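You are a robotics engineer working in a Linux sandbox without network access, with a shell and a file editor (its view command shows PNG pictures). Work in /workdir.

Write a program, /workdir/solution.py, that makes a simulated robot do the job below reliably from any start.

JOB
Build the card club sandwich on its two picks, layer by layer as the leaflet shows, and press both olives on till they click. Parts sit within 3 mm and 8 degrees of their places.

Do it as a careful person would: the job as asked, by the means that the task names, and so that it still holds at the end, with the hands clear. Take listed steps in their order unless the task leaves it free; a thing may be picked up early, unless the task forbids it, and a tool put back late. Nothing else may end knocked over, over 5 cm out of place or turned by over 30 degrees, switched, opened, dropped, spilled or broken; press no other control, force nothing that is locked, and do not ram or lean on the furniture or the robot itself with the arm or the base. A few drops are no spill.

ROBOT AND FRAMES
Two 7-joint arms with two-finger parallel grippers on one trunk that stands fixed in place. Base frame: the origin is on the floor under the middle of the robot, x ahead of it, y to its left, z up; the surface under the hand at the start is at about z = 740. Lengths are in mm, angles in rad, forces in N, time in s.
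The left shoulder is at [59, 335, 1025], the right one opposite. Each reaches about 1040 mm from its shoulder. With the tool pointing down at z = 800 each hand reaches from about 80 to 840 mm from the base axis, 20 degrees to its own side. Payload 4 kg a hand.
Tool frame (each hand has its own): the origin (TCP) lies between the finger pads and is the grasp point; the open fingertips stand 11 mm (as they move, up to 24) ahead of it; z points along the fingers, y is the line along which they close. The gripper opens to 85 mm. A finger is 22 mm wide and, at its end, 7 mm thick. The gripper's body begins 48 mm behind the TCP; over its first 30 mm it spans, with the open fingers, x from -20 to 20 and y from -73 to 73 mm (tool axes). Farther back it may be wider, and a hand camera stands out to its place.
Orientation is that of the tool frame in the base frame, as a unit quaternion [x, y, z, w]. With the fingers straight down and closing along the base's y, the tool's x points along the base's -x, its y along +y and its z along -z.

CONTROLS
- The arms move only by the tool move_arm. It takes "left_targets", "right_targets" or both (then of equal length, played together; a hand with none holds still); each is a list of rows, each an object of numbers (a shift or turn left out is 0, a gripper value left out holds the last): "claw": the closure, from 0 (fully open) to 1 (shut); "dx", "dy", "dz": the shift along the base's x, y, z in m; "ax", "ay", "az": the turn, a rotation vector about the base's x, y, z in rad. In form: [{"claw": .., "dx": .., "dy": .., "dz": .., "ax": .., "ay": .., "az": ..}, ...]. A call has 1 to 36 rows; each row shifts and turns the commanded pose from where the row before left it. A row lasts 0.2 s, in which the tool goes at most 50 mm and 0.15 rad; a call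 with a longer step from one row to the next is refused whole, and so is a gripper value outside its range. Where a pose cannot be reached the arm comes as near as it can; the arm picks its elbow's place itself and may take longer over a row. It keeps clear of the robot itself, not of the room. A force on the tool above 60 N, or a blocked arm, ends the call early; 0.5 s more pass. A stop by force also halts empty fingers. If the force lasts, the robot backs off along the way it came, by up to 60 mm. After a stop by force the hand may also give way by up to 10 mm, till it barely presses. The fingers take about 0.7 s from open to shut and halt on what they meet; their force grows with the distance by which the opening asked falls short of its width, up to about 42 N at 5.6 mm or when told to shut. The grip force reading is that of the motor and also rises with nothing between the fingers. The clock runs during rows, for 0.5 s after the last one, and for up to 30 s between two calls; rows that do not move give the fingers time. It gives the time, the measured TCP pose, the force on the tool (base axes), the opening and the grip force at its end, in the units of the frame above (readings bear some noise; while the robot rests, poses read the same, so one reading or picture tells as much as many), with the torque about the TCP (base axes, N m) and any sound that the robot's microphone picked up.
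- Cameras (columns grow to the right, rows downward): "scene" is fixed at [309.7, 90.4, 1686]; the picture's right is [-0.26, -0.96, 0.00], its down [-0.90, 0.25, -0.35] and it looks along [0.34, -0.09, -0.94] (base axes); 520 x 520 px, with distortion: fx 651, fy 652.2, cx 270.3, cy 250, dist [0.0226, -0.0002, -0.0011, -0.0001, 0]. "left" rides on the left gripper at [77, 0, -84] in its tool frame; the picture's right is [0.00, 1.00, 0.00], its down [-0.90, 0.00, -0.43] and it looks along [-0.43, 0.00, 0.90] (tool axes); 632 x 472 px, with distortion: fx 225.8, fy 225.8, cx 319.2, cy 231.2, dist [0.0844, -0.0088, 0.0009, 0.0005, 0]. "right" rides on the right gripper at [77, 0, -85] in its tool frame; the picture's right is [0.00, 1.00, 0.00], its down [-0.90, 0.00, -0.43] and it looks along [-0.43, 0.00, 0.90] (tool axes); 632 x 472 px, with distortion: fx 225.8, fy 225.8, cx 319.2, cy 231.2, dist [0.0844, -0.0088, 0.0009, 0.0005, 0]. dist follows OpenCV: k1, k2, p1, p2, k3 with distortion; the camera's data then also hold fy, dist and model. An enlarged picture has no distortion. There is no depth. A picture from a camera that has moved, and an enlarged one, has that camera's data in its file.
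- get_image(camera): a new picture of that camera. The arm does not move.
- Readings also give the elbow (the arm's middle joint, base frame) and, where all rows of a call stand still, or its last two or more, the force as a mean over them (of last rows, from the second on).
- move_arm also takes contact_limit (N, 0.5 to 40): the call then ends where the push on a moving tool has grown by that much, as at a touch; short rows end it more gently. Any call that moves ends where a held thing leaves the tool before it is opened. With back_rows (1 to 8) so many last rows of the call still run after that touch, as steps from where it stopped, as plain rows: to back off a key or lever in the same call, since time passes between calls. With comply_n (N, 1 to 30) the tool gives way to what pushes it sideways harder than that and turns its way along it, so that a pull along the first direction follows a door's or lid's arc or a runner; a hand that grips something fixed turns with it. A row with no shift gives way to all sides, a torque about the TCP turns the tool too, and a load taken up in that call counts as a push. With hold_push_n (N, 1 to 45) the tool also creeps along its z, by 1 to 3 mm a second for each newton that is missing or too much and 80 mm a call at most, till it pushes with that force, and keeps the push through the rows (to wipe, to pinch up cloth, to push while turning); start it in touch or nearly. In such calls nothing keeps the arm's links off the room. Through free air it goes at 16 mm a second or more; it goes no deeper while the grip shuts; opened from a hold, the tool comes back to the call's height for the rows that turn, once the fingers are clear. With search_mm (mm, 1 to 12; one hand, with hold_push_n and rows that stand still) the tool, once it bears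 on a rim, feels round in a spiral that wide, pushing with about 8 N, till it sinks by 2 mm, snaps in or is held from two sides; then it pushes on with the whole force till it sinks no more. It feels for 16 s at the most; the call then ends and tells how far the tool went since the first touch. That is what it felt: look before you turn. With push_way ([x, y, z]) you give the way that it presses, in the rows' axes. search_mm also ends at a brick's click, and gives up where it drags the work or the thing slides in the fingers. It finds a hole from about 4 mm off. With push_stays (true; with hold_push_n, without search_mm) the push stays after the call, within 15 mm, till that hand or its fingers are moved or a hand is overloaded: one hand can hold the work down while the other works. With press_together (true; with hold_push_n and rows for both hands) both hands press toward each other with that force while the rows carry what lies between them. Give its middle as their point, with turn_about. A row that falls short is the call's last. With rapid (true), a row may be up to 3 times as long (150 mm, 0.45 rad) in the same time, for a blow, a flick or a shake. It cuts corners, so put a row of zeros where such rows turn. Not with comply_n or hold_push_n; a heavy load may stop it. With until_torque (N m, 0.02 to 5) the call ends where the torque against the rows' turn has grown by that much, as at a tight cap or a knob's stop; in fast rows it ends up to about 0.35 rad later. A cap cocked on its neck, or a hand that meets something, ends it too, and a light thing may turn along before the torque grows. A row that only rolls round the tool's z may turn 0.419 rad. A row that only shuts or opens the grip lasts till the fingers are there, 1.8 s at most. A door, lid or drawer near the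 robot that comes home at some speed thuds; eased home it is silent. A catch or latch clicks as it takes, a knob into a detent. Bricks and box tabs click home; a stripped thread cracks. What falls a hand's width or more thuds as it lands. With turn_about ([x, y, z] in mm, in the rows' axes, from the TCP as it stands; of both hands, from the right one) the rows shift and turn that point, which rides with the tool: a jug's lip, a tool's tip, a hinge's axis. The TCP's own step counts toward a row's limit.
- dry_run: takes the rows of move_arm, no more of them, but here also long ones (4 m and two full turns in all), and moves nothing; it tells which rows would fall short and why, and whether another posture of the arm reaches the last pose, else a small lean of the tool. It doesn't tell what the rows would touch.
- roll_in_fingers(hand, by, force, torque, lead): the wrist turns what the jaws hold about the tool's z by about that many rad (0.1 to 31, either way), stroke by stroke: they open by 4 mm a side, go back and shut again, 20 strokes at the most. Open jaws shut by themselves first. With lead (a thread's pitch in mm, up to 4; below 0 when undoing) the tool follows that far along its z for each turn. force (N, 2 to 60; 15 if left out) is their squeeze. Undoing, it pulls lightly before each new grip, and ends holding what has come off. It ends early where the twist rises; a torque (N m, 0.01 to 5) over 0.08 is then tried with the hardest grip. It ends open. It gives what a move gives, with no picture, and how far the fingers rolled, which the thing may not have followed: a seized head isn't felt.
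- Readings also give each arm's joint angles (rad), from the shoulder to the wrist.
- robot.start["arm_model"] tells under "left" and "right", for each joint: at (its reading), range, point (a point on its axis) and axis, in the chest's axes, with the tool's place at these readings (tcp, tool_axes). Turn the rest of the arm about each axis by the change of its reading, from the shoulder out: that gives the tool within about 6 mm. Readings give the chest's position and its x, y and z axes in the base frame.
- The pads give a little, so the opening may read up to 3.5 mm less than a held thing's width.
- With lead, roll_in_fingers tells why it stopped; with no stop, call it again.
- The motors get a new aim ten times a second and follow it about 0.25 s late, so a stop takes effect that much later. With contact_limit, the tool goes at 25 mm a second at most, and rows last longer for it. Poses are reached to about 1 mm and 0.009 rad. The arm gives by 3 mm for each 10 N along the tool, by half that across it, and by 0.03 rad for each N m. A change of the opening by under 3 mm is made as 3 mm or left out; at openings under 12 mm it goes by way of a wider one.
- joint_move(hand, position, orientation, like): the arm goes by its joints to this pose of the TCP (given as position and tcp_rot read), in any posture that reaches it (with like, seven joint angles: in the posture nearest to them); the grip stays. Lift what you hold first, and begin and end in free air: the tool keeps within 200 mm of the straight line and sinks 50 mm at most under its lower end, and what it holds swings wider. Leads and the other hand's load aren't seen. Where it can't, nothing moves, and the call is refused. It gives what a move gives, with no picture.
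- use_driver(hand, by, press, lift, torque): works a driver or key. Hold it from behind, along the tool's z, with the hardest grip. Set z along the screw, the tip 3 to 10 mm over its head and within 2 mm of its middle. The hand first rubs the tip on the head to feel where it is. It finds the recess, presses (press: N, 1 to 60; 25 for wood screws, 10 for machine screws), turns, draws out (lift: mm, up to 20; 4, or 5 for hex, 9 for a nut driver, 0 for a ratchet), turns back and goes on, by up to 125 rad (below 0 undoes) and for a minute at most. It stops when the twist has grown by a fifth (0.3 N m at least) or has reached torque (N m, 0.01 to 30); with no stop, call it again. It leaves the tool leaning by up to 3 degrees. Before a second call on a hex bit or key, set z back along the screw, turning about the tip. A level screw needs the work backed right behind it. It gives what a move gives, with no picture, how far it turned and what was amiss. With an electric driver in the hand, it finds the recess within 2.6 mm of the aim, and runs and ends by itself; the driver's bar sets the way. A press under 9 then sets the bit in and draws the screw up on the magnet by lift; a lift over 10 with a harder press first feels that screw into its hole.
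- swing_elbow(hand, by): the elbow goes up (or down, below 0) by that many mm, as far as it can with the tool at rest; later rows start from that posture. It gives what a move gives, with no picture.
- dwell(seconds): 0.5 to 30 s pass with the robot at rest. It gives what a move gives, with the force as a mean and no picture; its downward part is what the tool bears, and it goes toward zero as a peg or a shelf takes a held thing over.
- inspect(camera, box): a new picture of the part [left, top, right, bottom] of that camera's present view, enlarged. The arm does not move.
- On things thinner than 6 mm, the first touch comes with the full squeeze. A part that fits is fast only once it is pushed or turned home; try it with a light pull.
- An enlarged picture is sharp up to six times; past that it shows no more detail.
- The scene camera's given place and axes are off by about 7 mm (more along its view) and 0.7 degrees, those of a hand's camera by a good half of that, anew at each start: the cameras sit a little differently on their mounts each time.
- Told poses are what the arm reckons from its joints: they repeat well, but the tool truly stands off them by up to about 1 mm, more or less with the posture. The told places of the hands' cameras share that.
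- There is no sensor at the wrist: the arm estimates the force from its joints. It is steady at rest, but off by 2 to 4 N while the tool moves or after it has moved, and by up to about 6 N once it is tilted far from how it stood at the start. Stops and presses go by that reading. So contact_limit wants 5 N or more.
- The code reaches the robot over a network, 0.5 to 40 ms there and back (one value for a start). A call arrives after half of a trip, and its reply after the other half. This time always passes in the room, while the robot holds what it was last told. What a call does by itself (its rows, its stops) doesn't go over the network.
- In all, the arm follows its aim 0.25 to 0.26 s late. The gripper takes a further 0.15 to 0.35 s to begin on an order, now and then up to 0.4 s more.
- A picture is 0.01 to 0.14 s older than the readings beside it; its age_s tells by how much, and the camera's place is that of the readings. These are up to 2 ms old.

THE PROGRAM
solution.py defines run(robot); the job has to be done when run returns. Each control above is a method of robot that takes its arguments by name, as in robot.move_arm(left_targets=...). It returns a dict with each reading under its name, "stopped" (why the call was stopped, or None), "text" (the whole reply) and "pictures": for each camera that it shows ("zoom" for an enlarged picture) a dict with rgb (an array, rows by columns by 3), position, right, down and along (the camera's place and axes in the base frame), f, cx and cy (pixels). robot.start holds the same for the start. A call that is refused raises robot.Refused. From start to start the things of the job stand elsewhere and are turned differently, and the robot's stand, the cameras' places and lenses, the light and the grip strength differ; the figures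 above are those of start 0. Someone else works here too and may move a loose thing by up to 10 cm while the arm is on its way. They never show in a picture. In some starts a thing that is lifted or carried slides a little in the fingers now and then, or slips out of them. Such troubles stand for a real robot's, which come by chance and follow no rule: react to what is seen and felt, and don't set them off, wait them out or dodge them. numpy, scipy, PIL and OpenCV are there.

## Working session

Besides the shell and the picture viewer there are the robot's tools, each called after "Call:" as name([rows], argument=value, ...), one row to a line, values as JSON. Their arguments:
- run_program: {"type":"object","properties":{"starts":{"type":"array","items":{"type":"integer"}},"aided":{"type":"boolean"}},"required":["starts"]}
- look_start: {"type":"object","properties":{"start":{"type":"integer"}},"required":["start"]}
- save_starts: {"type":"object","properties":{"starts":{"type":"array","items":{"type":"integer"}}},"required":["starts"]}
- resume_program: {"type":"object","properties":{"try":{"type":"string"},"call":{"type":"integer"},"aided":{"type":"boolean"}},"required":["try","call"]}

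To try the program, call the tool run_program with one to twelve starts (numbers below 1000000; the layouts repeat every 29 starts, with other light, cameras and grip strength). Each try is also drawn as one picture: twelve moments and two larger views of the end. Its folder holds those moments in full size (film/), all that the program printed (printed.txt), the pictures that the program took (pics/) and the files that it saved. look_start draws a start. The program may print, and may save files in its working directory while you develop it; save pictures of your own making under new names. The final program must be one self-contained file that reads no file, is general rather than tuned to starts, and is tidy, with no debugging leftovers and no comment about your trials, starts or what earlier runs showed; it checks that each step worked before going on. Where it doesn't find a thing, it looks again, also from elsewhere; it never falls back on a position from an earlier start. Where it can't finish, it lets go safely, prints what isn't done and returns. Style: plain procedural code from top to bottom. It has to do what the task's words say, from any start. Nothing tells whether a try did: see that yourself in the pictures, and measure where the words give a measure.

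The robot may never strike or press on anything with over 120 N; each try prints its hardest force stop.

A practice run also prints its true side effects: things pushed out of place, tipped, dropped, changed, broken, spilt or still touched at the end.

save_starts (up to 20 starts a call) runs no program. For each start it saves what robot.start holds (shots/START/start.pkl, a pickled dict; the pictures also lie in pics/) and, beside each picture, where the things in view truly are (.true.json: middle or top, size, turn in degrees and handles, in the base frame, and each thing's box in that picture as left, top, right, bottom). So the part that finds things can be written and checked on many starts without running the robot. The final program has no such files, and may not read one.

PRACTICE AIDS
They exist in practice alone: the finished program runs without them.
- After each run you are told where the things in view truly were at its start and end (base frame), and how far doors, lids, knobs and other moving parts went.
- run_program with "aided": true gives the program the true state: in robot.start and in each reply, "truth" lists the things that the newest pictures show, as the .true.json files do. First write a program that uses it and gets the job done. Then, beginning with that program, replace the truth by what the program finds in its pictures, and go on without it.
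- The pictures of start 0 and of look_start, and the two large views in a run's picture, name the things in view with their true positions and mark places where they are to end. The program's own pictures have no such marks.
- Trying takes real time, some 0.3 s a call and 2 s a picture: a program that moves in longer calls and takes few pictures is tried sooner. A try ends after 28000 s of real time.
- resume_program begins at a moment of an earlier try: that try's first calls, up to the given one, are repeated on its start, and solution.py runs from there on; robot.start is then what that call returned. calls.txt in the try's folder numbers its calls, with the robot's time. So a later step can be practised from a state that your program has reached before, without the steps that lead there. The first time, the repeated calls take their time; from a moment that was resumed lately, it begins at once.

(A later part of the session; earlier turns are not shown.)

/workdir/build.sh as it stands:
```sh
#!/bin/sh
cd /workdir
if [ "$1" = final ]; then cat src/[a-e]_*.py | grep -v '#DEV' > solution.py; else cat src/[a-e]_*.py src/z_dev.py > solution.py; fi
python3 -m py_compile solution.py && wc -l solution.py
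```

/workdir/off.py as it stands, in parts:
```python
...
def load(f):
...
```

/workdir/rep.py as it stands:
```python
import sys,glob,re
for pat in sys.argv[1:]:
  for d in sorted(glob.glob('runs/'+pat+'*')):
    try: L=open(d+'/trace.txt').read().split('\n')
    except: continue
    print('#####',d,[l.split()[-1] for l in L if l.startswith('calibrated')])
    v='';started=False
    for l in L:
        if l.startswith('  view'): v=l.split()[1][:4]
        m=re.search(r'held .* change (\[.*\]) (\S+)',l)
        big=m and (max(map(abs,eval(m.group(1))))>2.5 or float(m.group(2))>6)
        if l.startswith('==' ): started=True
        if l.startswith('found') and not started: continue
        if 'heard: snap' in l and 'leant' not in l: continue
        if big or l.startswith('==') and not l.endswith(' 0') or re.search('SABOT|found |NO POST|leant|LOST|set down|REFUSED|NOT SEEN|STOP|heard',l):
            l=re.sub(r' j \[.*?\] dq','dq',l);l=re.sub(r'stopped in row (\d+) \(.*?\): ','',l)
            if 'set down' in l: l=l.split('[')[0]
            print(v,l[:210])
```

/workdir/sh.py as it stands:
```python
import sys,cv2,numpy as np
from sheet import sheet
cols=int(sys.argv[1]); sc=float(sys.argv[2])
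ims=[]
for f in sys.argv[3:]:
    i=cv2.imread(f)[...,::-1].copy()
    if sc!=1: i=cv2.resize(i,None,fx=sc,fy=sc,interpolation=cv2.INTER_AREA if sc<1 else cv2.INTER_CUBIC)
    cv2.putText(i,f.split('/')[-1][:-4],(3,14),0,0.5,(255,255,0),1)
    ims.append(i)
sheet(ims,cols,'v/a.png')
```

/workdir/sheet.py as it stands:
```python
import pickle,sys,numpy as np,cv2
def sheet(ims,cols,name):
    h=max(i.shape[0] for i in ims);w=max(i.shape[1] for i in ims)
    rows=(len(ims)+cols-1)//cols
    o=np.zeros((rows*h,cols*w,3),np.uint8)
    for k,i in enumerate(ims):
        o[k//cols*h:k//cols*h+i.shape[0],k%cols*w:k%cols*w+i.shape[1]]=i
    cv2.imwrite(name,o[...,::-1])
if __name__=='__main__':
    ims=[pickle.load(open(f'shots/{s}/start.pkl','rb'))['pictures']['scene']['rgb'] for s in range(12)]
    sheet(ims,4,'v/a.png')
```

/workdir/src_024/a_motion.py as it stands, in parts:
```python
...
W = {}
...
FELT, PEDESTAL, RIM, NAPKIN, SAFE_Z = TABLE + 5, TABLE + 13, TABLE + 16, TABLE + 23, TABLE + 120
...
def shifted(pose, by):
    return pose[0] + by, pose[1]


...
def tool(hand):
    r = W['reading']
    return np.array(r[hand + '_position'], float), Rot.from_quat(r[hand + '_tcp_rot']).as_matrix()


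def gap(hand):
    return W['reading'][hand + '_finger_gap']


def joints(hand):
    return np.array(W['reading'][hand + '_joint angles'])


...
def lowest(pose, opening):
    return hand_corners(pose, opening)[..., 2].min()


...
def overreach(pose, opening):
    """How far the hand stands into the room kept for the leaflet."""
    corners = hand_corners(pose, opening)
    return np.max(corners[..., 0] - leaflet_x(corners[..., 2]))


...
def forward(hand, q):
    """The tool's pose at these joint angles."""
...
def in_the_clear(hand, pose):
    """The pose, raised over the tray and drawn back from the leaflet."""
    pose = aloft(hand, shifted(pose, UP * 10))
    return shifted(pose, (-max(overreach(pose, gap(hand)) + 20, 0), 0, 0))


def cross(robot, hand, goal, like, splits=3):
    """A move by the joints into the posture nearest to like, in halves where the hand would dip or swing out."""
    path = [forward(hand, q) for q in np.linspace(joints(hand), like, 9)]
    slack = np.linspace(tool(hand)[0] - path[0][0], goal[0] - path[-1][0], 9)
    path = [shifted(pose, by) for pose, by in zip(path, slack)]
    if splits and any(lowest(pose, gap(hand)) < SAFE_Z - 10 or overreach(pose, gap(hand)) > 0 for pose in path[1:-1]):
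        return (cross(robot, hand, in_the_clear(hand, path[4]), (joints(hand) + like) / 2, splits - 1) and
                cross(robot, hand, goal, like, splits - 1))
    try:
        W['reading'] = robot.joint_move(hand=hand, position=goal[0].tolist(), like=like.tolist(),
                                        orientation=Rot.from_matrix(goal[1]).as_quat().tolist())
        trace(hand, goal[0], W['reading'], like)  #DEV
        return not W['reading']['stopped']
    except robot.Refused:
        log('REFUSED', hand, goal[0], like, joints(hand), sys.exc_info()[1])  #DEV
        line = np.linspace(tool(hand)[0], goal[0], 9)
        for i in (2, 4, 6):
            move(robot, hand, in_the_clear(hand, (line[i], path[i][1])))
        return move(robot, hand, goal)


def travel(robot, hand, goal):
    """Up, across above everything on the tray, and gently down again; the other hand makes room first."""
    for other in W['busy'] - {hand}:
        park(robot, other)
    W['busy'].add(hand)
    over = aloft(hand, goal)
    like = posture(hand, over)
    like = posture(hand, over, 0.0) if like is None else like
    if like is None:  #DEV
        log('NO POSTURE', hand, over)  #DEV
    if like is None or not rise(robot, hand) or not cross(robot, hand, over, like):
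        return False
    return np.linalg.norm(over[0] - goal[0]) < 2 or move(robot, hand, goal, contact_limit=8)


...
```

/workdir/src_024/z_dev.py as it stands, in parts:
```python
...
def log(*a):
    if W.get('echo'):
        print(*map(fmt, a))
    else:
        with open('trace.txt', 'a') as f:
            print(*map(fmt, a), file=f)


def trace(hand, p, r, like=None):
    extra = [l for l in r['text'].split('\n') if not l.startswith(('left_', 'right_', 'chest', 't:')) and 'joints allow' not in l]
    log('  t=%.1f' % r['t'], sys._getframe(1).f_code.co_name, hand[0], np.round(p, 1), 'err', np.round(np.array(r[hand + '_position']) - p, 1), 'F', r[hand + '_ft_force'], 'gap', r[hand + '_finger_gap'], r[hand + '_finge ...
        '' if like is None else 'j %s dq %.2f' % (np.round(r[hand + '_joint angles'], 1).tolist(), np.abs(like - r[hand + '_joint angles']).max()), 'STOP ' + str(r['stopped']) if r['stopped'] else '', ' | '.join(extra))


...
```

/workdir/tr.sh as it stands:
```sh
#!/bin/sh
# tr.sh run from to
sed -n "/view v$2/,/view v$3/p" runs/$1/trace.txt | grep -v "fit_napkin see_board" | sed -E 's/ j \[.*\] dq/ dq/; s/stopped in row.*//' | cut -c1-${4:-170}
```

```bash
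cd /workdir && ./build.sh && awk 'length>120' src/d_plan.py | grep -v DEV
```

```text
1370 solution.py
```

Call:
run_program(starts=[993573,234183,661359,658011,611416,64967,605236,416049,48945,139743,303777,108161])

```text
start 993573: the program ran to its end; ended at 465 s after 274 calls; force stops 0; side effects: none; picture: runs/025_start993573/film.png
truly, at the start (base frame, mm): sandwich board with two picks middle [663.0, -146.0, 788.0], turned 132.0 degrees; card lettuce leaf middle [705.0, -390.0, 755.0], turned -82.0 degrees; card tomato round middle [600.0, 10.0, 756.0], turned -102.0 degrees; card onion round middle [600.0, -290.0, 755.0], turned -75.0 degrees; pale card toast middle [705.0, 110.0, 757.0], turned -96.0 degrees; thick card ham middle [600.0, -390.0, 755.0], turned -80.0 degrees; thick card cheese middle [705.0, 10.0, 755.0], turned -104.0 degrees; seeded card toast middle [600.0, 110.0, 757.0], turned -85.0 degrees; wooden olive middle [726.0, -306.0, 754.0], turned 0.0 degrees; wooden olive middle [765.0, -324.0, 754.0], turned 135.0 degrees; sandwich project tray middle [645.0, -140.0, 748.0], turned -90.0 degrees
truly, at the end (base frame, mm): sandwich board with two picks middle [665.0, -144.0, 788.0], turned 132.0 degrees; card lettuce leaf middle [666.0, -144.0, 774.0], turned -48.0 degrees; card tomato round middle [666.0, -144.0, 780.0], turned -48.0 degrees; card onion round middle [665.0, -144.0, 785.0], turned -48.0 degrees; pale card toast middle [666.0, -144.0, 792.0], turned -48.0 degrees; thick card ham middle [666.0, -144.0, 799.0], turned -48.0 degrees; thick card cheese middle [666.0, -144.0, 804.0], turned -48.0 degrees; seeded card toast middle [666.0, -144.0, 811.0], turned -48.0 degrees; wooden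 olive middle [675.0, -155.0, 830.0], turned -60.0 degrees; wooden olive middle [656.0, -134.0, 830.0], turned -165.0 degrees
The sandwich is built and both olives have clicked.

start 234183: the program ran to its end; ended at 436 s after 257 calls; force stops 0; side effects: none; picture: runs/025_start234183/film.png
truly, at the start (base frame, mm): sandwich board with two picks middle [676.0, -57.0, 788.0], turned -16.0 degrees; card lettuce leaf middle [705.0, -290.0, 755.0], turned -82.0 degrees; card tomato round middle [600.0, 110.0, 756.0], turned -102.0 degrees; card onion round middle [600.0, -190.0, 755.0], turned -75.0 degrees; pale card toast middle [705.0, 210.0, 757.0], turned -96.0 degrees; thick card ham middle [600.0, -290.0, 755.0], turned -80.0 degrees; thick card cheese middle [705.0, 110.0, 755.0], turned -104.0 degrees; seeded card toast middle [600.0, 210.0, 757.0], turned -85.0 degrees; wooden olive middle [692.0, -161.0, 754.0], turned -122.0 degrees; wooden olive middle [710.0, -220.0, 757.0], turned 90.0 degrees; sandwich project tray middle [645.0, -40.0, 748.0], turned -90.0 degrees
truly, at the end (base frame, mm): sandwich board with two picks middle [676.0, -58.0, 788.0], turned -16.0 degrees; card lettuce leaf middle [676.0, -58.0, 774.0], turned -16.0 degrees; card tomato round middle [676.0, -58.0, 780.0], turned 163.0 degrees; card onion round middle [676.0, -58.0, 785.0], turned -17.0 degrees; pale card toast middle [676.0, -58.0, 792.0], turned -17.0 degrees; thick card ham middle [676.0, -58.0, 799.0], turned -16.0 degrees; thick card cheese middle [676.0, -58.0, 804.0], turned 164.0 degrees; seeded card toast middle [676.0, -59.0, 811.0], turned -16.0 degrees; wooden olive middle [690.0, -62.0, 830.0], turned 163.0 degrees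; wooden olive middle [663.0, -54.0, 830.0], turned 126.0 degrees
The sandwich is built and both olives have clicked.

start 661359: the program ran to its end; ended at 431 s after 261 calls; force stops 0; side effects: none; picture: runs/025_start661359/film.png
truly, at the start (base frame, mm): sandwich board with two picks middle [648.0, -58.0, 788.0], turned -90.0 degrees; card lettuce leaf middle [709.0, -307.0, 755.0], turned -82.0 degrees; card tomato round middle [602.0, 92.0, 756.0], turned -102.0 degrees; card onion round middle [603.0, -208.0, 755.0], turned -75.0 degrees; pale card toast middle [706.0, 193.0, 757.0], turned -96.0 degrees; thick card ham middle [604.0, -308.0, 755.0], turned -80.0 degrees; thick card cheese middle [707.0, 93.0, 755.0], turned -104.0 degrees; seeded card toast middle [601.0, 192.0, 757.0], turned -85.0 degrees; wooden olive middle [745.0, -88.0, 754.0], turned 162.0 degrees; wooden olive middle [687.0, -203.0, 754.0], turned 38.0 degrees; sandwich project tray middle [648.0, -58.0, 748.0], turned -90.0 degrees
truly, at the end (base frame, mm): sandwich board with two picks middle [647.0, -57.0, 788.0], turned -90.0 degrees; card lettuce leaf middle [647.0, -56.0, 774.0], turned -90.0 degrees; card tomato round middle [647.0, -57.0, 780.0], turned -90.0 degrees; card onion round middle [647.0, -57.0, 785.0], turned -90.0 degrees; pale card toast middle [647.0, -57.0, 792.0], turned -90.0 degrees; thick card ham middle [647.0, -57.0, 799.0], turned -90.0 degrees; thick card cheese middle [647.0, -57.0, 804.0], turned -90.0 degrees; seeded card toast middle [647.0, -57.0, 811.0], turned -90.0 degrees; wooden olive middle [647.0, -43.0, 830.0], turned -64.0 degrees; wooden olive middle [647.0, -71.0, 830.0], turned -60.0 degrees
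The sandwich is built and both olives have clicked.

start 658011: the program ran to its end; ended at 472 s after 277 calls; force stops 0; side effects: none; picture: runs/025_start658011/film.png
truly, at the start (base frame, mm): sandwich board with two picks middle [677.0, 16.0, 788.0], turned -63.0 degrees; card lettuce leaf middle [756.0, -232.0, 755.0], turned -82.0 degrees; card tomato round middle [649.0, 168.0, 756.0], turned -102.0 degrees; card onion round middle [650.0, -132.0, 755.0], turned -75.0 degrees; pale card toast middle [753.0, 268.0, 757.0], turned -96.0 degrees; thick card ham middle [651.0, -232.0, 755.0], turned -80.0 degrees; thick card cheese middle [754.0, 168.0, 755.0], turned -104.0 degrees; seeded card toast middle [648.0, 268.0, 757.0], turned -85.0 degrees; wooden olive middle [796.0, -24.0, 754.0], turned -25.0 degrees; wooden olive middle [737.0, -172.0, 754.0], turned 99.0 degrees; sandwich project tray middle [695.0, 18.0, 748.0], turned -90.0 degrees
truly, at the end (base frame, mm): sandwich board with two picks middle [678.0, 16.0, 788.0], turned -63.0 degrees; card lettuce leaf middle [678.0, 16.0, 774.0], turned -62.0 degrees; card tomato round middle [678.0, 17.0, 780.0], turned -63.0 degrees; card onion round middle [678.0, 16.0, 785.0], turned -63.0 degrees; pale card toast middle [677.0, 16.0, 792.0], turned -63.0 degrees; thick card ham middle [678.0, 16.0, 799.0], turned -63.0 degrees; thick card cheese middle [678.0, 16.0, 804.0], turned -63.0 degrees; seeded card toast middle [678.0, 16.0, 811.0], turned -65.0 degrees; wooden olive middle [671.0, 29.0, 830.0], turned 163.0 degrees; wooden olive middle [684.0, 4.0, 830.0], turned -94.0 degrees
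The sandwich is built and both olives have clicked.

start 611416: the program ran to its end; ended at 474 s after 275 calls; force stops 0; side effects: none; picture: runs/025_start611416/film.png
truly, at the start (base frame, mm): sandwich board with two picks middle [674.0, 5.0, 788.0], turned 77.0 degrees; card lettuce leaf middle [705.0, -240.0, 755.0], turned -82.0 degrees; card tomato round middle [600.0, 160.0, 756.0], turned -102.0 degrees; card onion round middle [600.0, -140.0, 755.0], turned -75.0 degrees; pale card toast middle [705.0, 260.0, 757.0], turned -96.0 degrees; thick card ham middle [600.0, -240.0, 755.0], turned -80.0 degrees; thick card cheese middle [705.0, 160.0, 755.0], turned -104.0 degrees; seeded card toast middle [600.0, 260.0, 757.0], turned -85.0 degrees; wooden olive middle [803.0, -76.0, 749.0], turned 75.0 degrees; wooden olive middle [710.0, -170.0, 757.0], turned 90.0 degrees; sandwich project tray middle [645.0, 10.0, 748.0], turned -90.0 degrees
truly, at the end (base frame, mm): sandwich board with two picks middle [675.0, 5.0, 788.0], turned 77.0 degrees; card lettuce leaf middle [675.0, 5.0, 774.0], turned -103.0 degrees; card tomato round middle [676.0, 5.0, 780.0], turned -103.0 degrees; card onion round middle [676.0, 5.0, 785.0], turned -103.0 degrees; pale card toast middle [675.0, 6.0, 792.0], turned -103.0 degrees; thick card ham middle [675.0, 5.0, 799.0], turned -103.0 degrees; thick card cheese middle [675.0, 5.0, 804.0], turned -103.0 degrees; seeded card toast middle [676.0, 5.0, 811.0], turned -103.0 degrees; wooden olive middle [672.0, -8.0, 830.0], turned 92.0 degrees; wooden olive middle [678.0, 19.0, 830.0], turned 121.0 degrees
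The sandwich is built and both olives have clicked.

start 64967: the program ran to its end; ended at 484 s after 281 calls; force stops 0; side effects: none; picture: runs/025_start64967/film.png
truly, at the start (base frame, mm): sandwich board with two picks middle [618.0, -59.0, 788.0], turned 83.0 degrees; card lettuce leaf middle [705.0, -290.0, 755.0], turned -82.0 degrees; card tomato round middle [600.0, 110.0, 756.0], turned -102.0 degrees; card onion round middle [600.0, -190.0, 755.0], turned -75.0 degrees; pale card toast middle [705.0, 210.0, 757.0], turned -96.0 degrees; thick card ham middle [600.0, -290.0, 755.0], turned -80.0 degrees; thick card cheese middle [705.0, 110.0, 755.0], turned -104.0 degrees; seeded card toast middle [600.0, 210.0, 757.0], turned -85.0 degrees; wooden olive middle [766.0, -174.0, 754.0], turned 136.0 degrees; wooden olive middle [722.0, -222.0, 754.0], turned -105.0 degrees; sandwich project tray middle [645.0, -40.0, 748.0], turned -90.0 degrees
truly, at the end (base frame, mm): sandwich board with two picks middle [619.0, -59.0, 788.0], turned 83.0 degrees; card lettuce leaf middle [619.0, -59.0, 774.0], turned -96.0 degrees; card tomato round middle [619.0, -59.0, 780.0], turned -96.0 degrees; card onion round middle [619.0, -59.0, 785.0], turned -96.0 degrees; pale card toast middle [619.0, -59.0, 792.0], turned -96.0 degrees; thick card ham middle [619.0, -59.0, 799.0], turned -96.0 degrees; thick card cheese middle [620.0, -59.0, 804.0], turned -97.0 degrees; seeded card toast middle [619.0, -59.0, 811.0], turned -97.0 degrees; wooden olive middle [621.0, -45.0, 830.0], turned -104.0 degrees; wooden olive middle [618.0, -73.0, 830.0], turned -65.0 degrees
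The sandwich is built and both olives have clicked.

start 605236: the program ran to its end; ended at 464 s after 273 calls; force stops 0; side effects: none; picture: runs/025_start605236/film.png
truly, at the start (base frame, mm): sandwich board with two picks middle [620.0, -162.0, 788.0], turned -100.0 degrees; card lettuce leaf middle [711.0, -416.0, 755.0], turned -81.0 degrees; card tomato round middle [602.0, -17.0, 756.0], turned -101.0 degrees; card onion round middle [605.0, -317.0, 755.0], turned -74.0 degrees; pale card toast middle [706.0, 84.0, 757.0], turned -95.0 degrees; thick card ham middle [606.0, -417.0, 755.0], turned -79.0 degrees; thick card cheese middle [707.0, -16.0, 755.0], turned -103.0 degrees; seeded card toast middle [601.0, 83.0, 757.0], turned -84.0 degrees; wooden olive middle [762.0, -295.0, 754.0], turned -110.0 degrees; wooden olive middle [773.0, -346.0, 754.0], turned 116.0 degrees; sandwich project tray middle [648.0, -167.0, 748.0], turned -89.0 degrees
truly, at the end (base frame, mm): sandwich board with two picks middle [622.0, -164.0, 788.0], turned -100.0 degrees; card lettuce leaf middle [621.0, -164.0, 774.0], turned -101.0 degrees; card tomato round middle [622.0, -164.0, 780.0], turned -100.0 degrees; card onion round middle [622.0, -164.0, 785.0], turned -100.0 degrees; pale card toast middle [622.0, -164.0, 792.0], turned -100.0 degrees; thick card ham middle [621.0, -164.0, 799.0], turned -100.0 degrees; thick card cheese middle [621.0, -164.0, 804.0], turned -100.0 degrees; seeded card toast middle [622.0, -164.0, 811.0], turned -99.0 degrees; wooden olive middle [619.0, -178.0, 830.0], turned -69.0 degrees; wooden olive middle [624.0, -150.0, 830.0], turned -102.0 degrees
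The sandwich is built and both olives have clicked.

start 416049: the program ran to its end; ended at 448 s after 262 calls; force stops 0; side effects: none; picture: runs/025_start416049/film.png
truly, at the start (base frame, mm): sandwich board with two picks middle [695.0, 5.0, 788.0], turned -91.0 degrees; card lettuce leaf middle [751.0, -246.0, 755.0], turned -83.0 degrees; card tomato round middle [652.0, 156.0, 756.0], turned -103.0 degrees; card onion round middle [648.0, -144.0, 755.0], turned -76.0 degrees; pale card toast middle [759.0, 254.0, 757.0], turned -97.0 degrees; thick card ham middle [646.0, -244.0, 755.0], turned -81.0 degrees; thick card cheese middle [757.0, 154.0, 755.0], turned -105.0 degrees; seeded card toast middle [654.0, 256.0, 757.0], turned -86.0 degrees; wooden olive middle [792.0, -99.0, 754.0], turned 73.0 degrees; wooden olive middle [712.0, -164.0, 754.0], turned -178.0 degrees; sandwich project tray middle [695.0, 5.0, 748.0], turned -91.0 degrees
truly, at the end (base frame, mm): sandwich board with two picks middle [695.0, 5.0, 788.0], turned -91.0 degrees; card lettuce leaf middle [695.0, 4.0, 774.0], turned -91.0 degrees; card tomato round middle [695.0, 4.0, 780.0], turned -89.0 degrees; card onion round middle [695.0, 5.0, 785.0], turned -89.0 degrees; pale card toast middle [696.0, 5.0, 792.0], turned -90.0 degrees; thick card ham middle [696.0, 5.0, 799.0], turned -91.0 degrees; thick card cheese middle [696.0, 5.0, 804.0], turned -91.0 degrees; seeded card toast middle [695.0, 5.0, 811.0], turned -91.0 degrees; wooden olive middle [695.0, -9.0, 830.0], turned -93.0 degrees; wooden olive middle [696.0, 19.0, 830.0], turned -106.0 degrees
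The sandwich is built and both olives have clicked.

start 48945: the program ran to its end; ended at 436 s after 260 calls; force stops 0; side effects: none; picture: runs/025_start48945/film.png
truly, at the start (base frame, mm): sandwich board with two picks middle [648.0, -66.0, 788.0], turned -89.0 degrees; card lettuce leaf middle [711.0, -315.0, 755.0], turned -81.0 degrees; card tomato round middle [601.0, 84.0, 756.0], turned -101.0 degrees; card onion round middle [605.0, -216.0, 755.0], turned -74.0 degrees; pale card toast middle [705.0, 185.0, 757.0], turned -95.0 degrees; thick card ham middle [606.0, -316.0, 755.0], turned -79.0 degrees; thick card cheese middle [706.0, 85.0, 755.0], turned -103.0 degrees; seeded card toast middle [600.0, 184.0, 757.0], turned -84.0 degrees; wooden olive middle [706.0, -169.0, 754.0], turned 83.0 degrees; wooden olive middle [689.0, -228.0, 754.0], turned -70.0 degrees; sandwich project tray middle [648.0, -66.0, 748.0], turned -89.0 degrees
truly, at the end (base frame, mm): sandwich board with two picks middle [649.0, -67.0, 788.0], turned -89.0 degrees; card lettuce leaf middle [650.0, -67.0, 774.0], turned -89.0 degrees; card tomato round middle [649.0, -67.0, 780.0], turned -90.0 degrees; pale card toast middle [649.0, -67.0, 792.0], turned -90.0 degrees; thick card ham middle [649.0, -67.0, 799.0], turned -90.0 degrees; thick card cheese middle [649.0, -67.0, 804.0], turned -90.0 degrees; seeded card toast middle [649.0, -67.0, 811.0], turned -89.0 degrees; wooden olive middle [649.0, -81.0, 830.0], turned -89.0 degrees; wooden olive middle [649.0, -53.0, 830.0], turned 150.0 degrees
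The sandwich is built and both olives have clicked.

start 139743: the program ran to its end; ended at 495 s after 284 calls; force stops 0; side effects: none; picture: runs/025_start139743/film.png
truly, at the start (base frame, mm): sandwich board with two picks middle [617.0, -132.0, 788.0], turned 175.0 degrees; card lettuce leaf middle [705.0, -390.0, 755.0], turned -82.0 degrees; card tomato round middle [600.0, 10.0, 756.0], turned -102.0 degrees; card onion round middle [600.0, -290.0, 755.0], turned -75.0 degrees; pale card toast middle [705.0, 110.0, 757.0], turned -96.0 degrees; thick card ham middle [600.0, -390.0, 755.0], turned -80.0 degrees; thick card cheese middle [705.0, 10.0, 755.0], turned -104.0 degrees; seeded card toast middle [600.0, 110.0, 757.0], turned -85.0 degrees; wooden olive middle [801.0, -233.0, 749.0], turned -95.0 degrees; wooden olive middle [680.0, -257.0, 754.0], turned 79.0 degrees; sandwich project tray middle [645.0, -140.0, 748.0], turned -90.0 degrees
truly, at the end (base frame, mm): sandwich board with two picks middle [620.0, -131.0, 788.0], turned 175.0 degrees; card lettuce leaf middle [620.0, -131.0, 774.0], turned -5.0 degrees; card tomato round middle [620.0, -131.0, 780.0], turned 175.0 degrees; card onion round middle [621.0, -130.0, 785.0], turned -5.0 degrees; pale card toast middle [620.0, -131.0, 792.0], turned -5.0 degrees; thick card ham middle [620.0, -131.0, 799.0], turned -5.0 degrees; thick card cheese middle [620.0, -131.0, 804.0], turned 175.0 degrees; seeded card toast middle [620.0, -131.0, 811.0], turned 175.0 degrees; wooden olive middle [606.0, -130.0, 830.0], turned -169.0 degrees; wooden olive middle [634.0, -132.0, 830.0], turned -96.0 degrees
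The sandwich is built and both olives have clicked.

start 303777: the program ran to its end; ended at 503 s after 289 calls; force stops 0; side effects: none; picture: runs/025_start303777/film.png
truly, at the start (base frame, mm): sandwich board with two picks middle [695.0, 10.0, 788.0], turned -90.0 degrees; card lettuce leaf middle [755.0, -240.0, 755.0], turned -82.0 degrees; card tomato round middle [650.0, 160.0, 756.0], turned -102.0 degrees; card onion round middle [650.0, -140.0, 755.0], turned -75.0 degrees; pale card toast middle [755.0, 260.0, 757.0], turned -96.0 degrees; thick card ham middle [650.0, -240.0, 755.0], turned -80.0 degrees; thick card cheese middle [755.0, 160.0, 755.0], turned -104.0 degrees; seeded card toast middle [650.0, 260.0, 757.0], turned -85.0 degrees; wooden olive middle [819.0, -83.0, 754.0], turned 80.0 degrees; wooden olive middle [739.0, -148.0, 754.0], turned 71.0 degrees; sandwich project tray middle [695.0, 10.0, 748.0], turned -90.0 degrees
truly, at the end (base frame, mm): sandwich board with two picks middle [696.0, 11.0, 788.0], turned -90.0 degrees; card lettuce leaf middle [697.0, 11.0, 774.0], turned -91.0 degrees; card tomato round middle [697.0, 11.0, 780.0], turned -91.0 degrees; card onion round middle [696.0, 12.0, 785.0], turned -90.0 degrees; pale card toast middle [696.0, 11.0, 792.0], turned -90.0 degrees; thick card ham middle [697.0, 11.0, 799.0], turned -90.0 degrees; thick card cheese middle [697.0, 11.0, 804.0], turned -90.0 degrees; seeded card toast middle [697.0, 11.0, 811.0], turned -90.0 degrees; wooden olive middle [696.0, -3.0, 830.0], turned -106.0 degrees; wooden olive middle [696.0, 25.0, 830.0], turned 134.0 degrees
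The sandwich is built and both olives have clicked.

start 108161: the program ran to its end; ended at 526 s after 307 calls; force stops 0; side effects: none; picture: runs/025_start108161/film.png
truly, at the start (base frame, mm): sandwich board with two picks middle [645.0, 60.0, 788.0], turned -90.0 degrees; card lettuce leaf middle [705.0, -190.0, 755.0], turned -82.0 degrees; card tomato round middle [600.0, 210.0, 756.0], turned -102.0 degrees; card onion round middle [600.0, -90.0, 755.0], turned -75.0 degrees; pale card toast middle [705.0, 310.0, 757.0], turned -96.0 degrees; thick card ham middle [600.0, -190.0, 755.0], turned -80.0 degrees; thick card cheese middle [705.0, 210.0, 755.0], turned -104.0 degrees; seeded card toast middle [600.0, 310.0, 757.0], turned -85.0 degrees; wooden olive middle [795.0, -54.0, 749.0], turned -93.0 degrees; wooden olive middle [743.0, -92.0, 754.0], turned -90.0 degrees; sandwich project tray middle [645.0, 60.0, 748.0], turned -90.0 degrees; club sandwich leaflet middle [927.0, 26.0, 873.0], turned -88.0 degrees
truly, at the end (base frame, mm): sandwich board with two picks middle [644.0, 61.0, 788.0], turned -90.0 degrees; card lettuce leaf middle [645.0, 61.0, 774.0], turned -90.0 degrees; card tomato round middle [644.0, 60.0, 780.0], turned -90.0 degrees; card onion round middle [644.0, 61.0, 785.0], turned -91.0 degrees; pale card toast middle [644.0, 61.0, 792.0], turned -90.0 degrees; thick card ham middle [645.0, 60.0, 799.0], turned -89.0 degrees; thick card cheese middle [645.0, 61.0, 804.0], turned -89.0 degrees; seeded card toast middle [644.0, 61.0, 811.0], turned -90.0 degrees; wooden olive middle [644.0, 47.0, 830.0], turned -105.0 degrees; wooden olive middle [644.0, 75.0, 830.0], turned 166.0 degrees
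The sandwich is built and both olives have clicked.
```

```bash
cd /workdir; cp -r src src_025; python3 rep.py 025 2>&1 | cut -c1-180 | head -60; ls runs/025_start48945/film; python3 sh.py 4 0.5 $(ls runs/025_start48945/v*_add_part.jpg) $(ls runs/025_start48945/v*_press.jpg | tail -1)
```

```text
##### runs/025_start108161 ['0.37', '0.32']
v077   t=386.2 move r [794.3, -53.4, 766.4] err [-3.4, 0.6, 13.1] F [-1.6, -1.7, -1.9] gap 38.0 0.0  STOP the force on the tool changed by as much as was asked; the commanded pose 
v077 == second olive 1
v080 found second olive [793.8, -53.2, 749.0] yaw -2.1 z [-0.04, -1.0, -0.0]
v082 set down second olive 
v082 == second olive 2
v084 REFUSED right [665.15, -21.22, 886.27] [0.26, 1.04, -0.0, 0.79, -0.51, 1.35, 1.7] [-0.08, 1.01, -0.96, 1.16, -2.26, -1.09, -0.3] it found no way there; nothing moved
v085 REFUSED right [889.76, -176.4, 935.06] [0.17, 1.16, -0.03, 0.82, 0.71, 0.11, 0.34] [0.23, 1.04, -0.07, 0.8, 2.69, -1.34, -1.46] it found no way there; nothing moved
v085   t=466.2 move r [777.5, -98.6, 920.7] err [-7.6, 10.8, 1.3] F [-4.0, 7.3, 4.5] gap 17.6 25.6  STOP the arm was blocked (upper arm on something outside); the commanded pose is
v085   t=467.0 move r [833.6, -137.5, 932.9] err [-62.5, 55.1, -7.6] F [-3.2, 8.6, 6.1] gap 17.6 26.0  STOP the arm was blocked (upper arm on something outside); the commanded pose
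v085   t=467.7 move r [889.8, -176.4, 935.1] err [-118.8, 91.6, -13.9] F [-4.9, 3.5, 1.0] gap 17.6 25.8  STOP the arm was blocked (upper arm on something outside); the commanded po
v086   t=471.3 cross r [744.9, -73.1, 890.7] err [-0.3, 0.5, 0.1] F [-5.2, 2.6, -1.9] gap 17.6 25.6dq 0.20  the right upper arm leant on something, up to 25 N | stops so far: 3
##### runs/025_start139743 ['0.53', '0.76']
v053   held ham [2.5, -0.4, 12.8] yaw 85.6 z [-0.25, -0.08, -0.97] change [1.89, 0.12, 0.33] 16.36
v053   t=267.2 move r [620.5, -130.6, 839.6] err [0.8, -0.1, 7.7] F [0.2, 0.6, 0.9] gap 59.8 19.0  STOP the force on the tool changed by as much as was asked; the commanded pose no
v054   held ham [1.6, -1.5, 12.5] yaw 90.0 z [0.01, 0.02, -1.0] change [-0.88, -1.04, -0.27] 16.53
v079 set down second olive 
v079 == second olive 1
##### runs/025_start234183 ['0.45', '0.51']
v037   held tomato [1.3, 1.2, 5.4] yaw 29.7 z [0.0, 0.01, -1.0] change [1.36, 0.01, -7.04] 0.39
v043   held onion [-0.9, 1.3, 12.8] yaw 128.0 z [-0.0, -0.01, -1.0] change [-0.99, 0.15, -0.92] 7.94
##### runs/025_start303777 ['0.45', '0.31']
v082 set down second olive 
v082 == second olive 1
##### runs/025_start416049 ['0.31', '0.91']
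##### runs/025_start48945 ['0.65', '0.5']
##### runs/025_start605236 ['0.39', '0.31']
v071 set down first olive 
v071 == first olive 1
##### runs/025_start611416 ['0.83', '0.2']
v069   held first olive [-3.8, -1.7, 16.9] yaw 20.1 z [0.02, -0.95, 0.32] change [0.99, -1.67, -1.0] 15.9
v069 set down first olive 
v069 == first olive 1
##### runs/025_start64967 ['0.52', '0.35']
v069   held first olive [-1.8, -0.2, 17.5] yaw -78.7 z [-0.97, -0.06, -0.25] change [2.95, -0.19, -0.33] 49.55
v069 set down first olive 
v069 == first olive 1
##### runs/025_start658011 ['0.29', '0.34']
v070 set down first olive 
v070 == first olive 1
##### runs/025_start661359 ['0.51', '0.41']
v035   held tomato [1.3, 0.2, 6.7] yaw -149.8 z [-0.01, -0.01, -1.0] change [1.02, 0.17, -6.26] 0.72
##### runs/025_start993573 ['0.51', '0.4']
v076   held second olive [-0.1, -0.3, 15.2] yaw 95.1 z [-1.0, -0.03, 0.06] change [-0.45, -0.32, -0.13] 46.78
v076 set down second olive 
v076 == second olive 1
00_0s.png
01_27s.png
02_47s.png
03_82s.png
04_109s.png
05_134s.png
06_167s.png
07_197s.png
08_250s.png
09_311s.png
10_364s.png
11_436s.png
```

View /workdir/v/a.png

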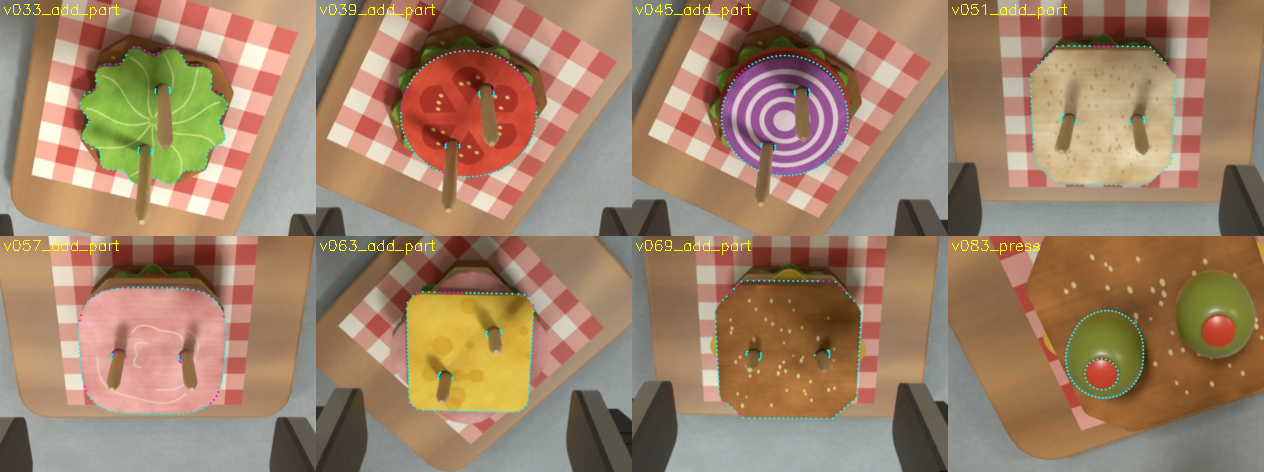

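```bash
cd /workdir && ./tr.sh 025_start108161 076 090 260 | grep -v "fit fit_\|    olive"; grep -l "blocked\|leant" runs/*/trace.txt; grep -c REFUSED runs/02*/trace.txt | grep -v ":0"
```

```text
  view v076_press
    threaded first olive 1.0 [0.27, 0.01, 0.91] 0.41
  t=368.3 move r [643.0, 73.4, 879.4] err [-0.3, -0.2, -0.1] F [-0.8, 0.2, -1.3] gap 0.0 21.2   
  t=369.6 move r [643.0, 73.4, 870.4] err [0.3, -0.0, -0.5] F [-0.8, 0.0, -1.0] gap 0.0 21.0   
  t=373.4 move r [643.0, 73.4, 831.0] err [0.7, 0.5, 34.8] F [-5.8, 0.3, 0.0] gap 0.0 16.3  STOP 
  t=375.1 move r [643.0, 73.4, 895.4] err [0.0, -0.6, -0.5] F [-1.9, -1.5, -2.0] gap 0.0 20.7   
== second olive 0
  grasp second olive 213.42 right [794.5, -54.1, 766.4] yaw -5.6 z [0.26, -0.03, -0.97] 25.15
  t=376.6 claw r [642.9, 72.8, 894.7] err [0.0, 0.0, 0.0] F [-2.1, -1.6, -2.1] gap 38.0 0.1   
  t=379.1 cross r [780.9, -55.7, 884.5] err [0.0, -0.2, 0.3] F [-0.8, -0.7, 1.2] gap 38.0 0.0 dq 0.03  
  t=383.3 move r [786.2, -53.3, 797.3] err [0.1, -0.2, -0.8] F [-3.3, -1.7, 0.4] gap 38.0 0.1   
  view v077_take
  grasp second olive 209.44 right [794.3, -53.4, 766.4] yaw -4.0 z [0.26, -0.02, -0.97] 25.15
  t=384.9 move r [789.6, -53.0, 783.8] err [0.1, 0.6, 0.8] F [-0.7, -0.7, -1.6] gap 38.0 0.0   
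  t=386.2 move r [794.3, -53.4, 766.4] err [-3.4, 0.6, 13.1] F [-1.6, -1.7, -1.9] gap 38.0 0.0  STOP 
  t=387.1 move r [786.0, -52.8, 797.3] err [0.3, -0.4, 1.0] F [-3.4, -1.9, 0.0] gap 38.0 0.0   
== second olive 1
  t=388.8 move r [783.0, -54.6, 884.5] err [-1.3, 0.2, -0.8] F [-1.5, 0.1, -1.1] gap 38.0 0.0   
  t=391.8 cross r [620.0, -53.3, 1010.0] err [0.2, -0.3, 0.3] F [-2.0, 0.2, -1.6] gap 38.0 0.1 dq 0.03  
  view v078_survey
  view v079_locate
  view v080_locate
found second olive [793.8, -53.2, 749.0] yaw -2.1 z [-0.04, -1.0, -0.0]
  grasp second olive 97.05 right [794.3, -53.2, 766.4] yaw 177.9 z [0.26, -0.01, -0.97] 25.15
  t=393.2 claw r [620.2, -53.6, 1010.0] err [0.0, 0.0, 0.0] F [-1.7, 0.1, -1.5] gap 38.0 0.0   
  t=403.7 cross r [782.7, -54.3, 884.5] err [0.2, -0.2, 0.5] F [-4.2, 0.1, -0.7] gap 38.0 0.1 dq 0.05  
  t=407.9 move r [786.0, -52.9, 797.3] err [-0.2, 0.1, -0.7] F [-2.9, -1.2, 0.9] gap 38.0 0.2   
  view v081_take
  grasp second olive 87.67 right [795.3, -52.7, 766.4] yaw -178.7 z [0.26, 0.01, -0.97] 25.15
  t=409.5 move r [790.6, -52.8, 783.8] err [-0.4, -0.2, 0.4] F [-1.7, -1.4, -0.3] gap 38.0 0.0   
  t=411.1 move r [795.3, -52.7, 766.4] err [0.3, 0.7, -0.3] F [-1.6, 0.3, -0.1] gap 38.0 0.0   
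  t=412.4 claw r [795.7, -52.2, 766.0] err [0.0, 0.0, 0.0] F [-1.8, 1.1, 0.6] gap 24.4 25.8   
  t=414.5 move r [784.8, -56.9, 885.6] err [-0.4, -0.7, 0.6] F [0.1, 0.4, -0.6] gap 24.4 25.7   
  view v082_measure_grip
  held second olive [6.8, 0.4, 15.0] yaw -177.6 z [0.05, -1.0, 0.05] change [1.53, 0.37, -1.19] 3.95
  seat second olive inf None
set down second olive [693.5, -110.5, 771.1] yaw 121.5 z [0.13, -0.22, -0.97]
  t=418.6 cross r [693.5, -110.5, 885.6] err [0.3, 0.2, 0.4] F [-2.7, -1.3, -1.0] gap 24.4 25.1 dq 0.01  
  t=423.4 move r [693.5, -110.5, 783.1] err [-0.8, -0.1, -0.2] F [-1.8, -1.7, -0.6] gap 24.4 26.0   
  t=425.0 move r [693.5, -110.5, 771.1] err [0.0, 0.0, 0.2] F [0.0, 0.6, -1.6] gap 24.4 25.9   
  t=426.1 claw r [693.5, -110.5, 771.3] err [0.0, 0.0, 0.0] F [-0.2, 0.5, -1.6] gap 33.5 0.0   
  t=428.0 move r [693.5, -110.5, 885.0] err [0.2, 0.3, 0.6] F [-0.2, -1.1, -1.3] gap 33.5 0.0   
== second olive 2
  grasp second olive 13.26 right [688.6, -110.1, 771.7] yaw -150.8 z [0.23, 0.13, -0.97] 18.0
  t=429.5 claw r [693.7, -110.2, 885.5] err [0.0, 0.0, 0.0] F [-0.3, -1.0, -1.3] gap 30.4 0.0   
  t=431.0 cross r [710.3, 14.2, 893.8] err [0.0, -0.2, 0.0] F [-2.5, 0.0, -1.9] gap 30.4 0.0 dq 0.05  
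  t=432.7 cross r [745.9, 103.4, 942.5] err [-0.1, -0.1, -0.7] F [-4.9, 1.2, -1.6] gap 30.4 0.1 dq 0.04  
  t=435.2 cross r [861.3, 90.3, 1055.5] err [0.4, 0.2, -0.2] F [-3.7, 3.0, -1.0] gap 30.4 0.1 dq 0.10  
  t=439.6 cross r [681.3, -114.2, 885.2] err [-0.1, -0.5, 0.1] F [-3.6, -0.2, 0.5] gap 30.4 0.1 dq 0.02  
  t=443.6 move r [681.3, -114.2, 802.6] err [-0.2, 0.8, -0.1] F [-1.0, 0.6, -0.1] gap 30.4 0.0   
  view v083_take
  grasp second olive 13.28 right [692.5, -105.4, 771.7] yaw -150.3 z [0.22, 0.13, -0.97] 18.0
  t=445.4 move r [688.5, -107.7, 789.1] err [-0.1, -0.2, -0.1] F [-2.3, -1.6, -0.8] gap 30.4 0.0   
  t=446.9 move r [692.5, -105.4, 771.7] err [-0.2, 0.1, 0.7] F [-1.9, -0.6, 0.1] gap 30.4 0.0   
  t=448.2 claw r [692.3, -105.4, 772.3] err [0.0, 0.0, 0.0] F [-2.2, -0.8, -0.1] gap 17.6 25.7   
  t=450.1 move r [692.3, -105.4, 886.0] err [0.5, -0.1, -0.8] F [-1.5, -0.7, -0.8] gap 17.6 26.0   
  view v084_measure_grip
  held second olive [5.7, 0.8, 16.4] yaw -90.1 z [0.96, -0.0, -0.27] change [0.77, 0.78, -1.24] 0.95
  seat second olive 5.66 [14.0, 0.0, 68.3] yaw -75.0 z [0.0, 0.0, 1.0]
REFUSED right [665.15, -21.22, 886.27] [0.26, 1.04, -0.0, 0.79, -0.51, 1.35, 1.7] [-0.08, 1.01, -0.96, 1.16, -2.26, -1.09, -0.3] it found no way there; nothing moved
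  t=453.2 move r [685.9, -84.4, 895.5] err [0.4, 0.5, -0.4] F [-3.3, -1.2, -0.1] gap 17.6 25.7   
  t=456.4 move r [679.0, -63.4, 919.9] err [0.5, -0.7, -0.2] F [-2.8, 0.4, -2.7] gap 17.6 25.8   
  t=459.5 move r [672.1, -42.3, 896.0] err [0.1, -0.8, 0.5] F [-3.2, 2.2, -0.7] gap 17.6 26.1   
  t=462.4 move r [665.2, -21.2, 886.3] err [0.1, 0.4, 0.0] F [-2.4, 0.4, 0.3] gap 17.6 25.0   
  view v085_thread
REFUSED right [889.76, -176.4, 935.06] [0.17, 1.16, -0.03, 0.82, 0.71, 0.11, 0.34] [0.23, 1.04, -0.07, 0.8, 2.69, -1.34, -1.46] it found no way there; nothing moved
  t=464.4 move r [721.4, -59.7, 908.5] err [0.3, 0.0, 0.6] F [-2.9, 1.8, 0.1] gap 17.6 25.6   
  t=466.2 move r [777.5, -98.6, 920.7] err [-7.6, 10.8, 1.3] F [-4.0, 7.3, 4.5] gap 17.6 25.6  STOP 
  t=467.0 move r [833.6, -137.5, 932.9] err [-62.5, 55.1, -7.6] F [-3.2, 8.6, 6.1] gap 17.6 26.0  STOP 
  t=467.7 move r [889.8, -176.4, 935.1] err [-118.8, 91.6, -13.9] F [-4.9, 3.5, 1.0] gap 17.6 25.8  STOP 
  view v086_measure_grip
  held second olive [5.4, -1.4, 16.7] yaw -89.7 z [0.96, 0.01, -0.27] change [-0.38, -2.18, 0.37] 0.48
  seat second olive 4.87 [14.0, 0.0, 68.3] yaw -120.0 z [0.0, 0.0, 1.0]
  t=471.3 cross r [744.9, -73.1, 890.7] err [-0.3, 0.5, 0.1] F [-5.2, 2.6, -1.9] gap 17.6 25.6 dq 0.20  the right upper arm leant on something, up to 25 N | stops so far: 3
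  t=472.9 cross r [714.1, -70.9, 890.3] err [0.1, -0.4, 0.6] F [-3.7, 1.1, -1.8] gap 17.6 25.8 dq 0.14  stops so far: 3
  t=474.4 cross r [697.1, -87.4, 890.2] err [0.5, -0.0, 0.3] F [-0.9, 1.8, -0.9] gap 17.6 26.2 dq 0.23  stops so far: 3
  t=476.8 cross r [627.5, -54.5, 888.2] err [0.3, 0.4, 0.3] F [-3.1, -0.4, -1.6] gap 17.6 25.4 dq 0.07  stops so far: 3
  t=479.2 cross r [601.3, -11.9, 886.3] err [-0.2, -0.2, -0.1] F [-0.4, 0.7, -0.6] gap 17.6 25.8 dq 0.04  stops so far: 3
  view v087_thread
  t=481.3 cross r [686.4, -86.6, 889.4] err [-0.2, 0.2, -0.3] F [-4.3, 0.7, -0.9] gap 18.0 25.8 dq 0.09  stops so far: 3
  t=483.2 cross r [736.3, -91.6, 888.7] err [-0.1, 0.1, -0.7] F [-3.3, 0.1, -2.3] gap 18.0 25.7 dq 0.05  stops so far: 3
  t=486.8 cross r [635.9, 30.8, 900.1] err [0.1, -0.3, -0.4] F [-5.2, 1.8, -0.9] gap 18.0 25.6 dq 0.05  stops so far: 3
  t=489.3 move r [635.9, 30.8, 853.1] err [-0.1, -0.1, 0.3] F [-4.6, -0.1, -2.6] gap 18.0 26.0   stops so far: 3
  view v088_measure_grip
  held second olive [4.8, -1.1, 16.7] yaw -89.8 z [0.96, 0.0, -0.26] change [-0.61, 0.35, -0.05] 0.3
    fit board_stayed thread [643.5, 60.0, 763.7] yaw -90.1 z [0.0, -0.0, 1.0] moved [0.05, -0.69, -0.04] hit 35 / 36
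  t=490.7 move r [635.7, 30.5, 846.1] err [0.2, 0.3, 0.4] F [-5.5, 1.2, -2.9] gap 18.0 25.8   stops so far: 3
  t=492.4 move r [635.7, 30.5, 837.1] err [0.4, -0.6, 0.2] F [-3.1, 2.0, -1.2] gap 18.0 25.4   stops so far: 3
  view v089_slide_on
    threaded second olive 0.86 [-0.18, -0.06, -0.01] 0.23
  t=493.4 move r [635.7, 30.5, 834.0] err [-0.2, 0.4, 0.1] F [-2.9, 0.1, -1.7] gap 18.0 26.3   stops so far: 3
  t=494.5 claw r [635.2, 30.9, 833.8] err [0.0, 0.0, 0.0] F [-3.2, 0.7, -0.7] gap 27.6 0.1   stops so far: 3
  t=496.0 move r [635.2, 30.9, 900.5] err [0.4, -0.2, -0.2] F [-4.2, 0.8, -3.2] gap 27.6 0.2   stops so far: 3
  t=497.2 claw r [635.6, 30.7, 900.4] err [0.0, 0.0, 0.0] F [-4.1, 0.5, -3.1] gap 0.0 20.8   stops so far: 3
  t=500.3 cross r [778.3, -5.1, 883.8] err [-0.2, 0.0, 0.3] F [-3.6, -0.1, -2.1] gap 0.0 21.1 dq 0.09  stops so far: 3
  t=502.9 cross r [825.4, -29.5, 885.9] err [0.2, 0.1, -0.1] F [-4.6, 0.0, -2.3] gap 0.0 20.5 dq 0.09  stops so far: 3
  t=507.3 cross r [631.9, 60.7, 902.8] err [-0.5, -0.0, 0.8] F [-0.7, -1.3, 0.3] gap 0.0 21.0 dq 0.05  stops so far: 3
  view v090_press
runs/015_start1/trace.txt
runs/025_start108161/trace.txt
runs/021_start28/trace.txt:2
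runs/021_start30/trace.txt:2
runs/023_start98802/trace.txt:1
runs/024_start438585/trace.txt:1
runs/024_start90222/trace.txt:1
runs/025_start108161/trace.txt:2
```

```bash
cd /workdir && python3 - <<'E'
s=open('src/a_motion.py').read()
a=s.index("def cross"); b=s.index("def travel")
s=s[:a]+'''def cross(robot, hand, goal, like, splits=4):
    """A move by the joints into the posture nearest to like, in halves where the hand would dip or swing out."""
    path = [forward(hand, q) for q in np.linspace(joints(hand), like, 9)]
    slack = np.linspace(tool(hand)[0] - path[0][0], goal[0] - path[-1][0], 9)
    path = [shifted(pose, by) for pose, by in zip(path, slack)]
    clear = all(lowest(pose, gap(hand)) > SAFE_Z - 10 and overreach(pose, gap(hand)) < 0 for pose in path[1:-1])
    if clear or not splits:
        try:
            W['reading'] = robot.joint_move(hand=hand, position=goal[0].tolist(), like=like.tolist(),
                                            orientation=Rot.from_matrix(goal[1]).as_quat().tolist())
            trace(hand, goal[0], W['reading'], like)  #DEV
            return not W['reading']['stopped']
        except robot.Refused:
            log('REFUSED', splits, hand, goal[0], like, joints(hand), sys.exc_info()[1])  #DEV
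            if not splits:
                return False
    return (cross(robot, hand, in_the_clear(hand, path[4]), (joints(hand) + like) / 2, splits - 1) and
            cross(robot, hand, goal, like, splits - 1))


'''+s[b:]
open('src/a_motion.py','w').write(s)
E
grep -h REFUSED runs/02*/trace.txt | cut -c1-150; python3 -c "
import pickle
s=pickle.load(open('shots/0/start.pkl','rb'))
print(s['arm_model']['right'])" | cut -c1-1200; grep -h "blocked\|leant" runs/015_start1/trace.txt | cut -c1-250 | head -3
```

```text
REFUSED right [644.67, -124.15, 886.38] [0.11, 0.84, -0.0, 1.23, -0.57, 1.09, 1.76] [-0.27, 0.97, -0.98, 1.27, -2.25, -1.04, -0.36] it found no way th
REFUSED right [657.7, 81.33, 888.38] [0.32, 0.91, -0.27, 1.28, -0.3, 0.53, 1.22] [-0.1, 0.74, -0.53, 1.84, -1.09, -0.44, 1.16] it found no way there; 
REFUSED left [696.79, 28.56, 880.08] [0.44, 1.17, 0.0, 0.4, -0.02, 1.55, 2.23] [0.22, 0.67, -0.0, 1.53, -0.54, 0.72, -0.54] it found no way there; not
REFUSED left [701.74, 211.0, 885.69] [0.31, 0.96, -0.0, 0.87, 0.27, 1.32, 1.53] [0.43, 0.76, 0.08, 1.28, -0.22, 0.87, -2.53] it found no way there; no
REFUSED right [669.71, -120.11, 886.45] [0.11, 0.99, -0.0, 0.89, -0.51, 1.36, 1.88] [-0.26, 0.99, -1.0, 1.25, -2.25, -1.06, -0.31] it found no way the
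REFUSED right [781.3, 84.75, 1022.96] [0.24, 0.84, -0.48, 1.37, -0.81, -0.22, -0.78] [-0.24, 1.01, -0.97, 1.17, -2.26, -1.09, -0.3] it found no way th
REFUSED right [744.03, -174.18, 884.44] [0.14, 1.12, -0.25, 0.56, 0.16, 1.43, 0.86] [0.17, 1.15, -0.5, 0.52, 0.55, 1.28, 2.78] it found no way there; 
REFUSED right [665.15, -21.22, 886.27] [0.26, 1.04, -0.0, 0.79, -0.51, 1.35, 1.7] [-0.08, 1.01, -0.96, 1.16, -2.26, -1.09, -0.3] it found no way there
REFUSED right [889.76, -176.4, 935.06] [0.17, 1.16, -0.03, 0.82, 0.71, 0.11, 0.34] [0.23, 1.04, -0.07, 0.8, 2.69, -1.34, -1.46] it found no way there;
{'at': [-0.21834, 0.5133, -0.85661, 1.34355, 0.38205, 1.45491, 2.52636], 'range': [[-3.05433, 3.05433], [-2.19911, 2.19911], [-3.05433, 3.05433], [0.03491, 2.53073], [-3.05433, 3.05433], [-2.04204, 2.04204], [-3.05433, 3.05433]], 'point': [[60.0, -330.0, -128.4], [58.8, -335.2, 0.0], [158.3, -363.9, 183.3], [256.0, -381.3, 368.9], [421.7, -256.6, 346.9], [507.4, -195.6, 334.5], [507.0, -195.5, 167.0]], 'axis': [[0.0, 0.0, 1.0], [0.2167, 0.9762, 0.0], [-0.4794, 0.1064, -0.8711], [-0.5007, 0.782, 0.3711], [-0.8102, -0.5743, 0.1171], [-0.5782, 0.8159, 0.0008], [0.0016, 0.0001, 1.0]], 'slides': [False, False, False, False, False, False, False], 'tcp': [506.8, -195.5, 25.0], 'tool_axes': [[-1.0, -0.0012, 0.0016], [-0.0012, 1.0, -0.0001], [-0.0016, -0.0001, -1.0]]}
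  t=502.3 move r [682.0, -12.1, 834.1] err [0.2, 1.1, 1.5] F [1.3, -1.7, -0.7] gap 17.5 26.4   the right wrist leant on something, up to 6 N
  t=503.4 claw r [682.3, -10.8, 835.6] err [0.0, 0.0, 0.0] F [0.7, 0.0, -0.6] gap 26.4 0.1   the right wrist leant on something, up to 10 N
  t=505.3 move r [682.3, -10.8, 950.9] err [-0.8, -0.5, -1.2] F [1.2, -1.0, -1.6] gap 26.4 0.1   the right wrist leant on something, up to 6 N
```

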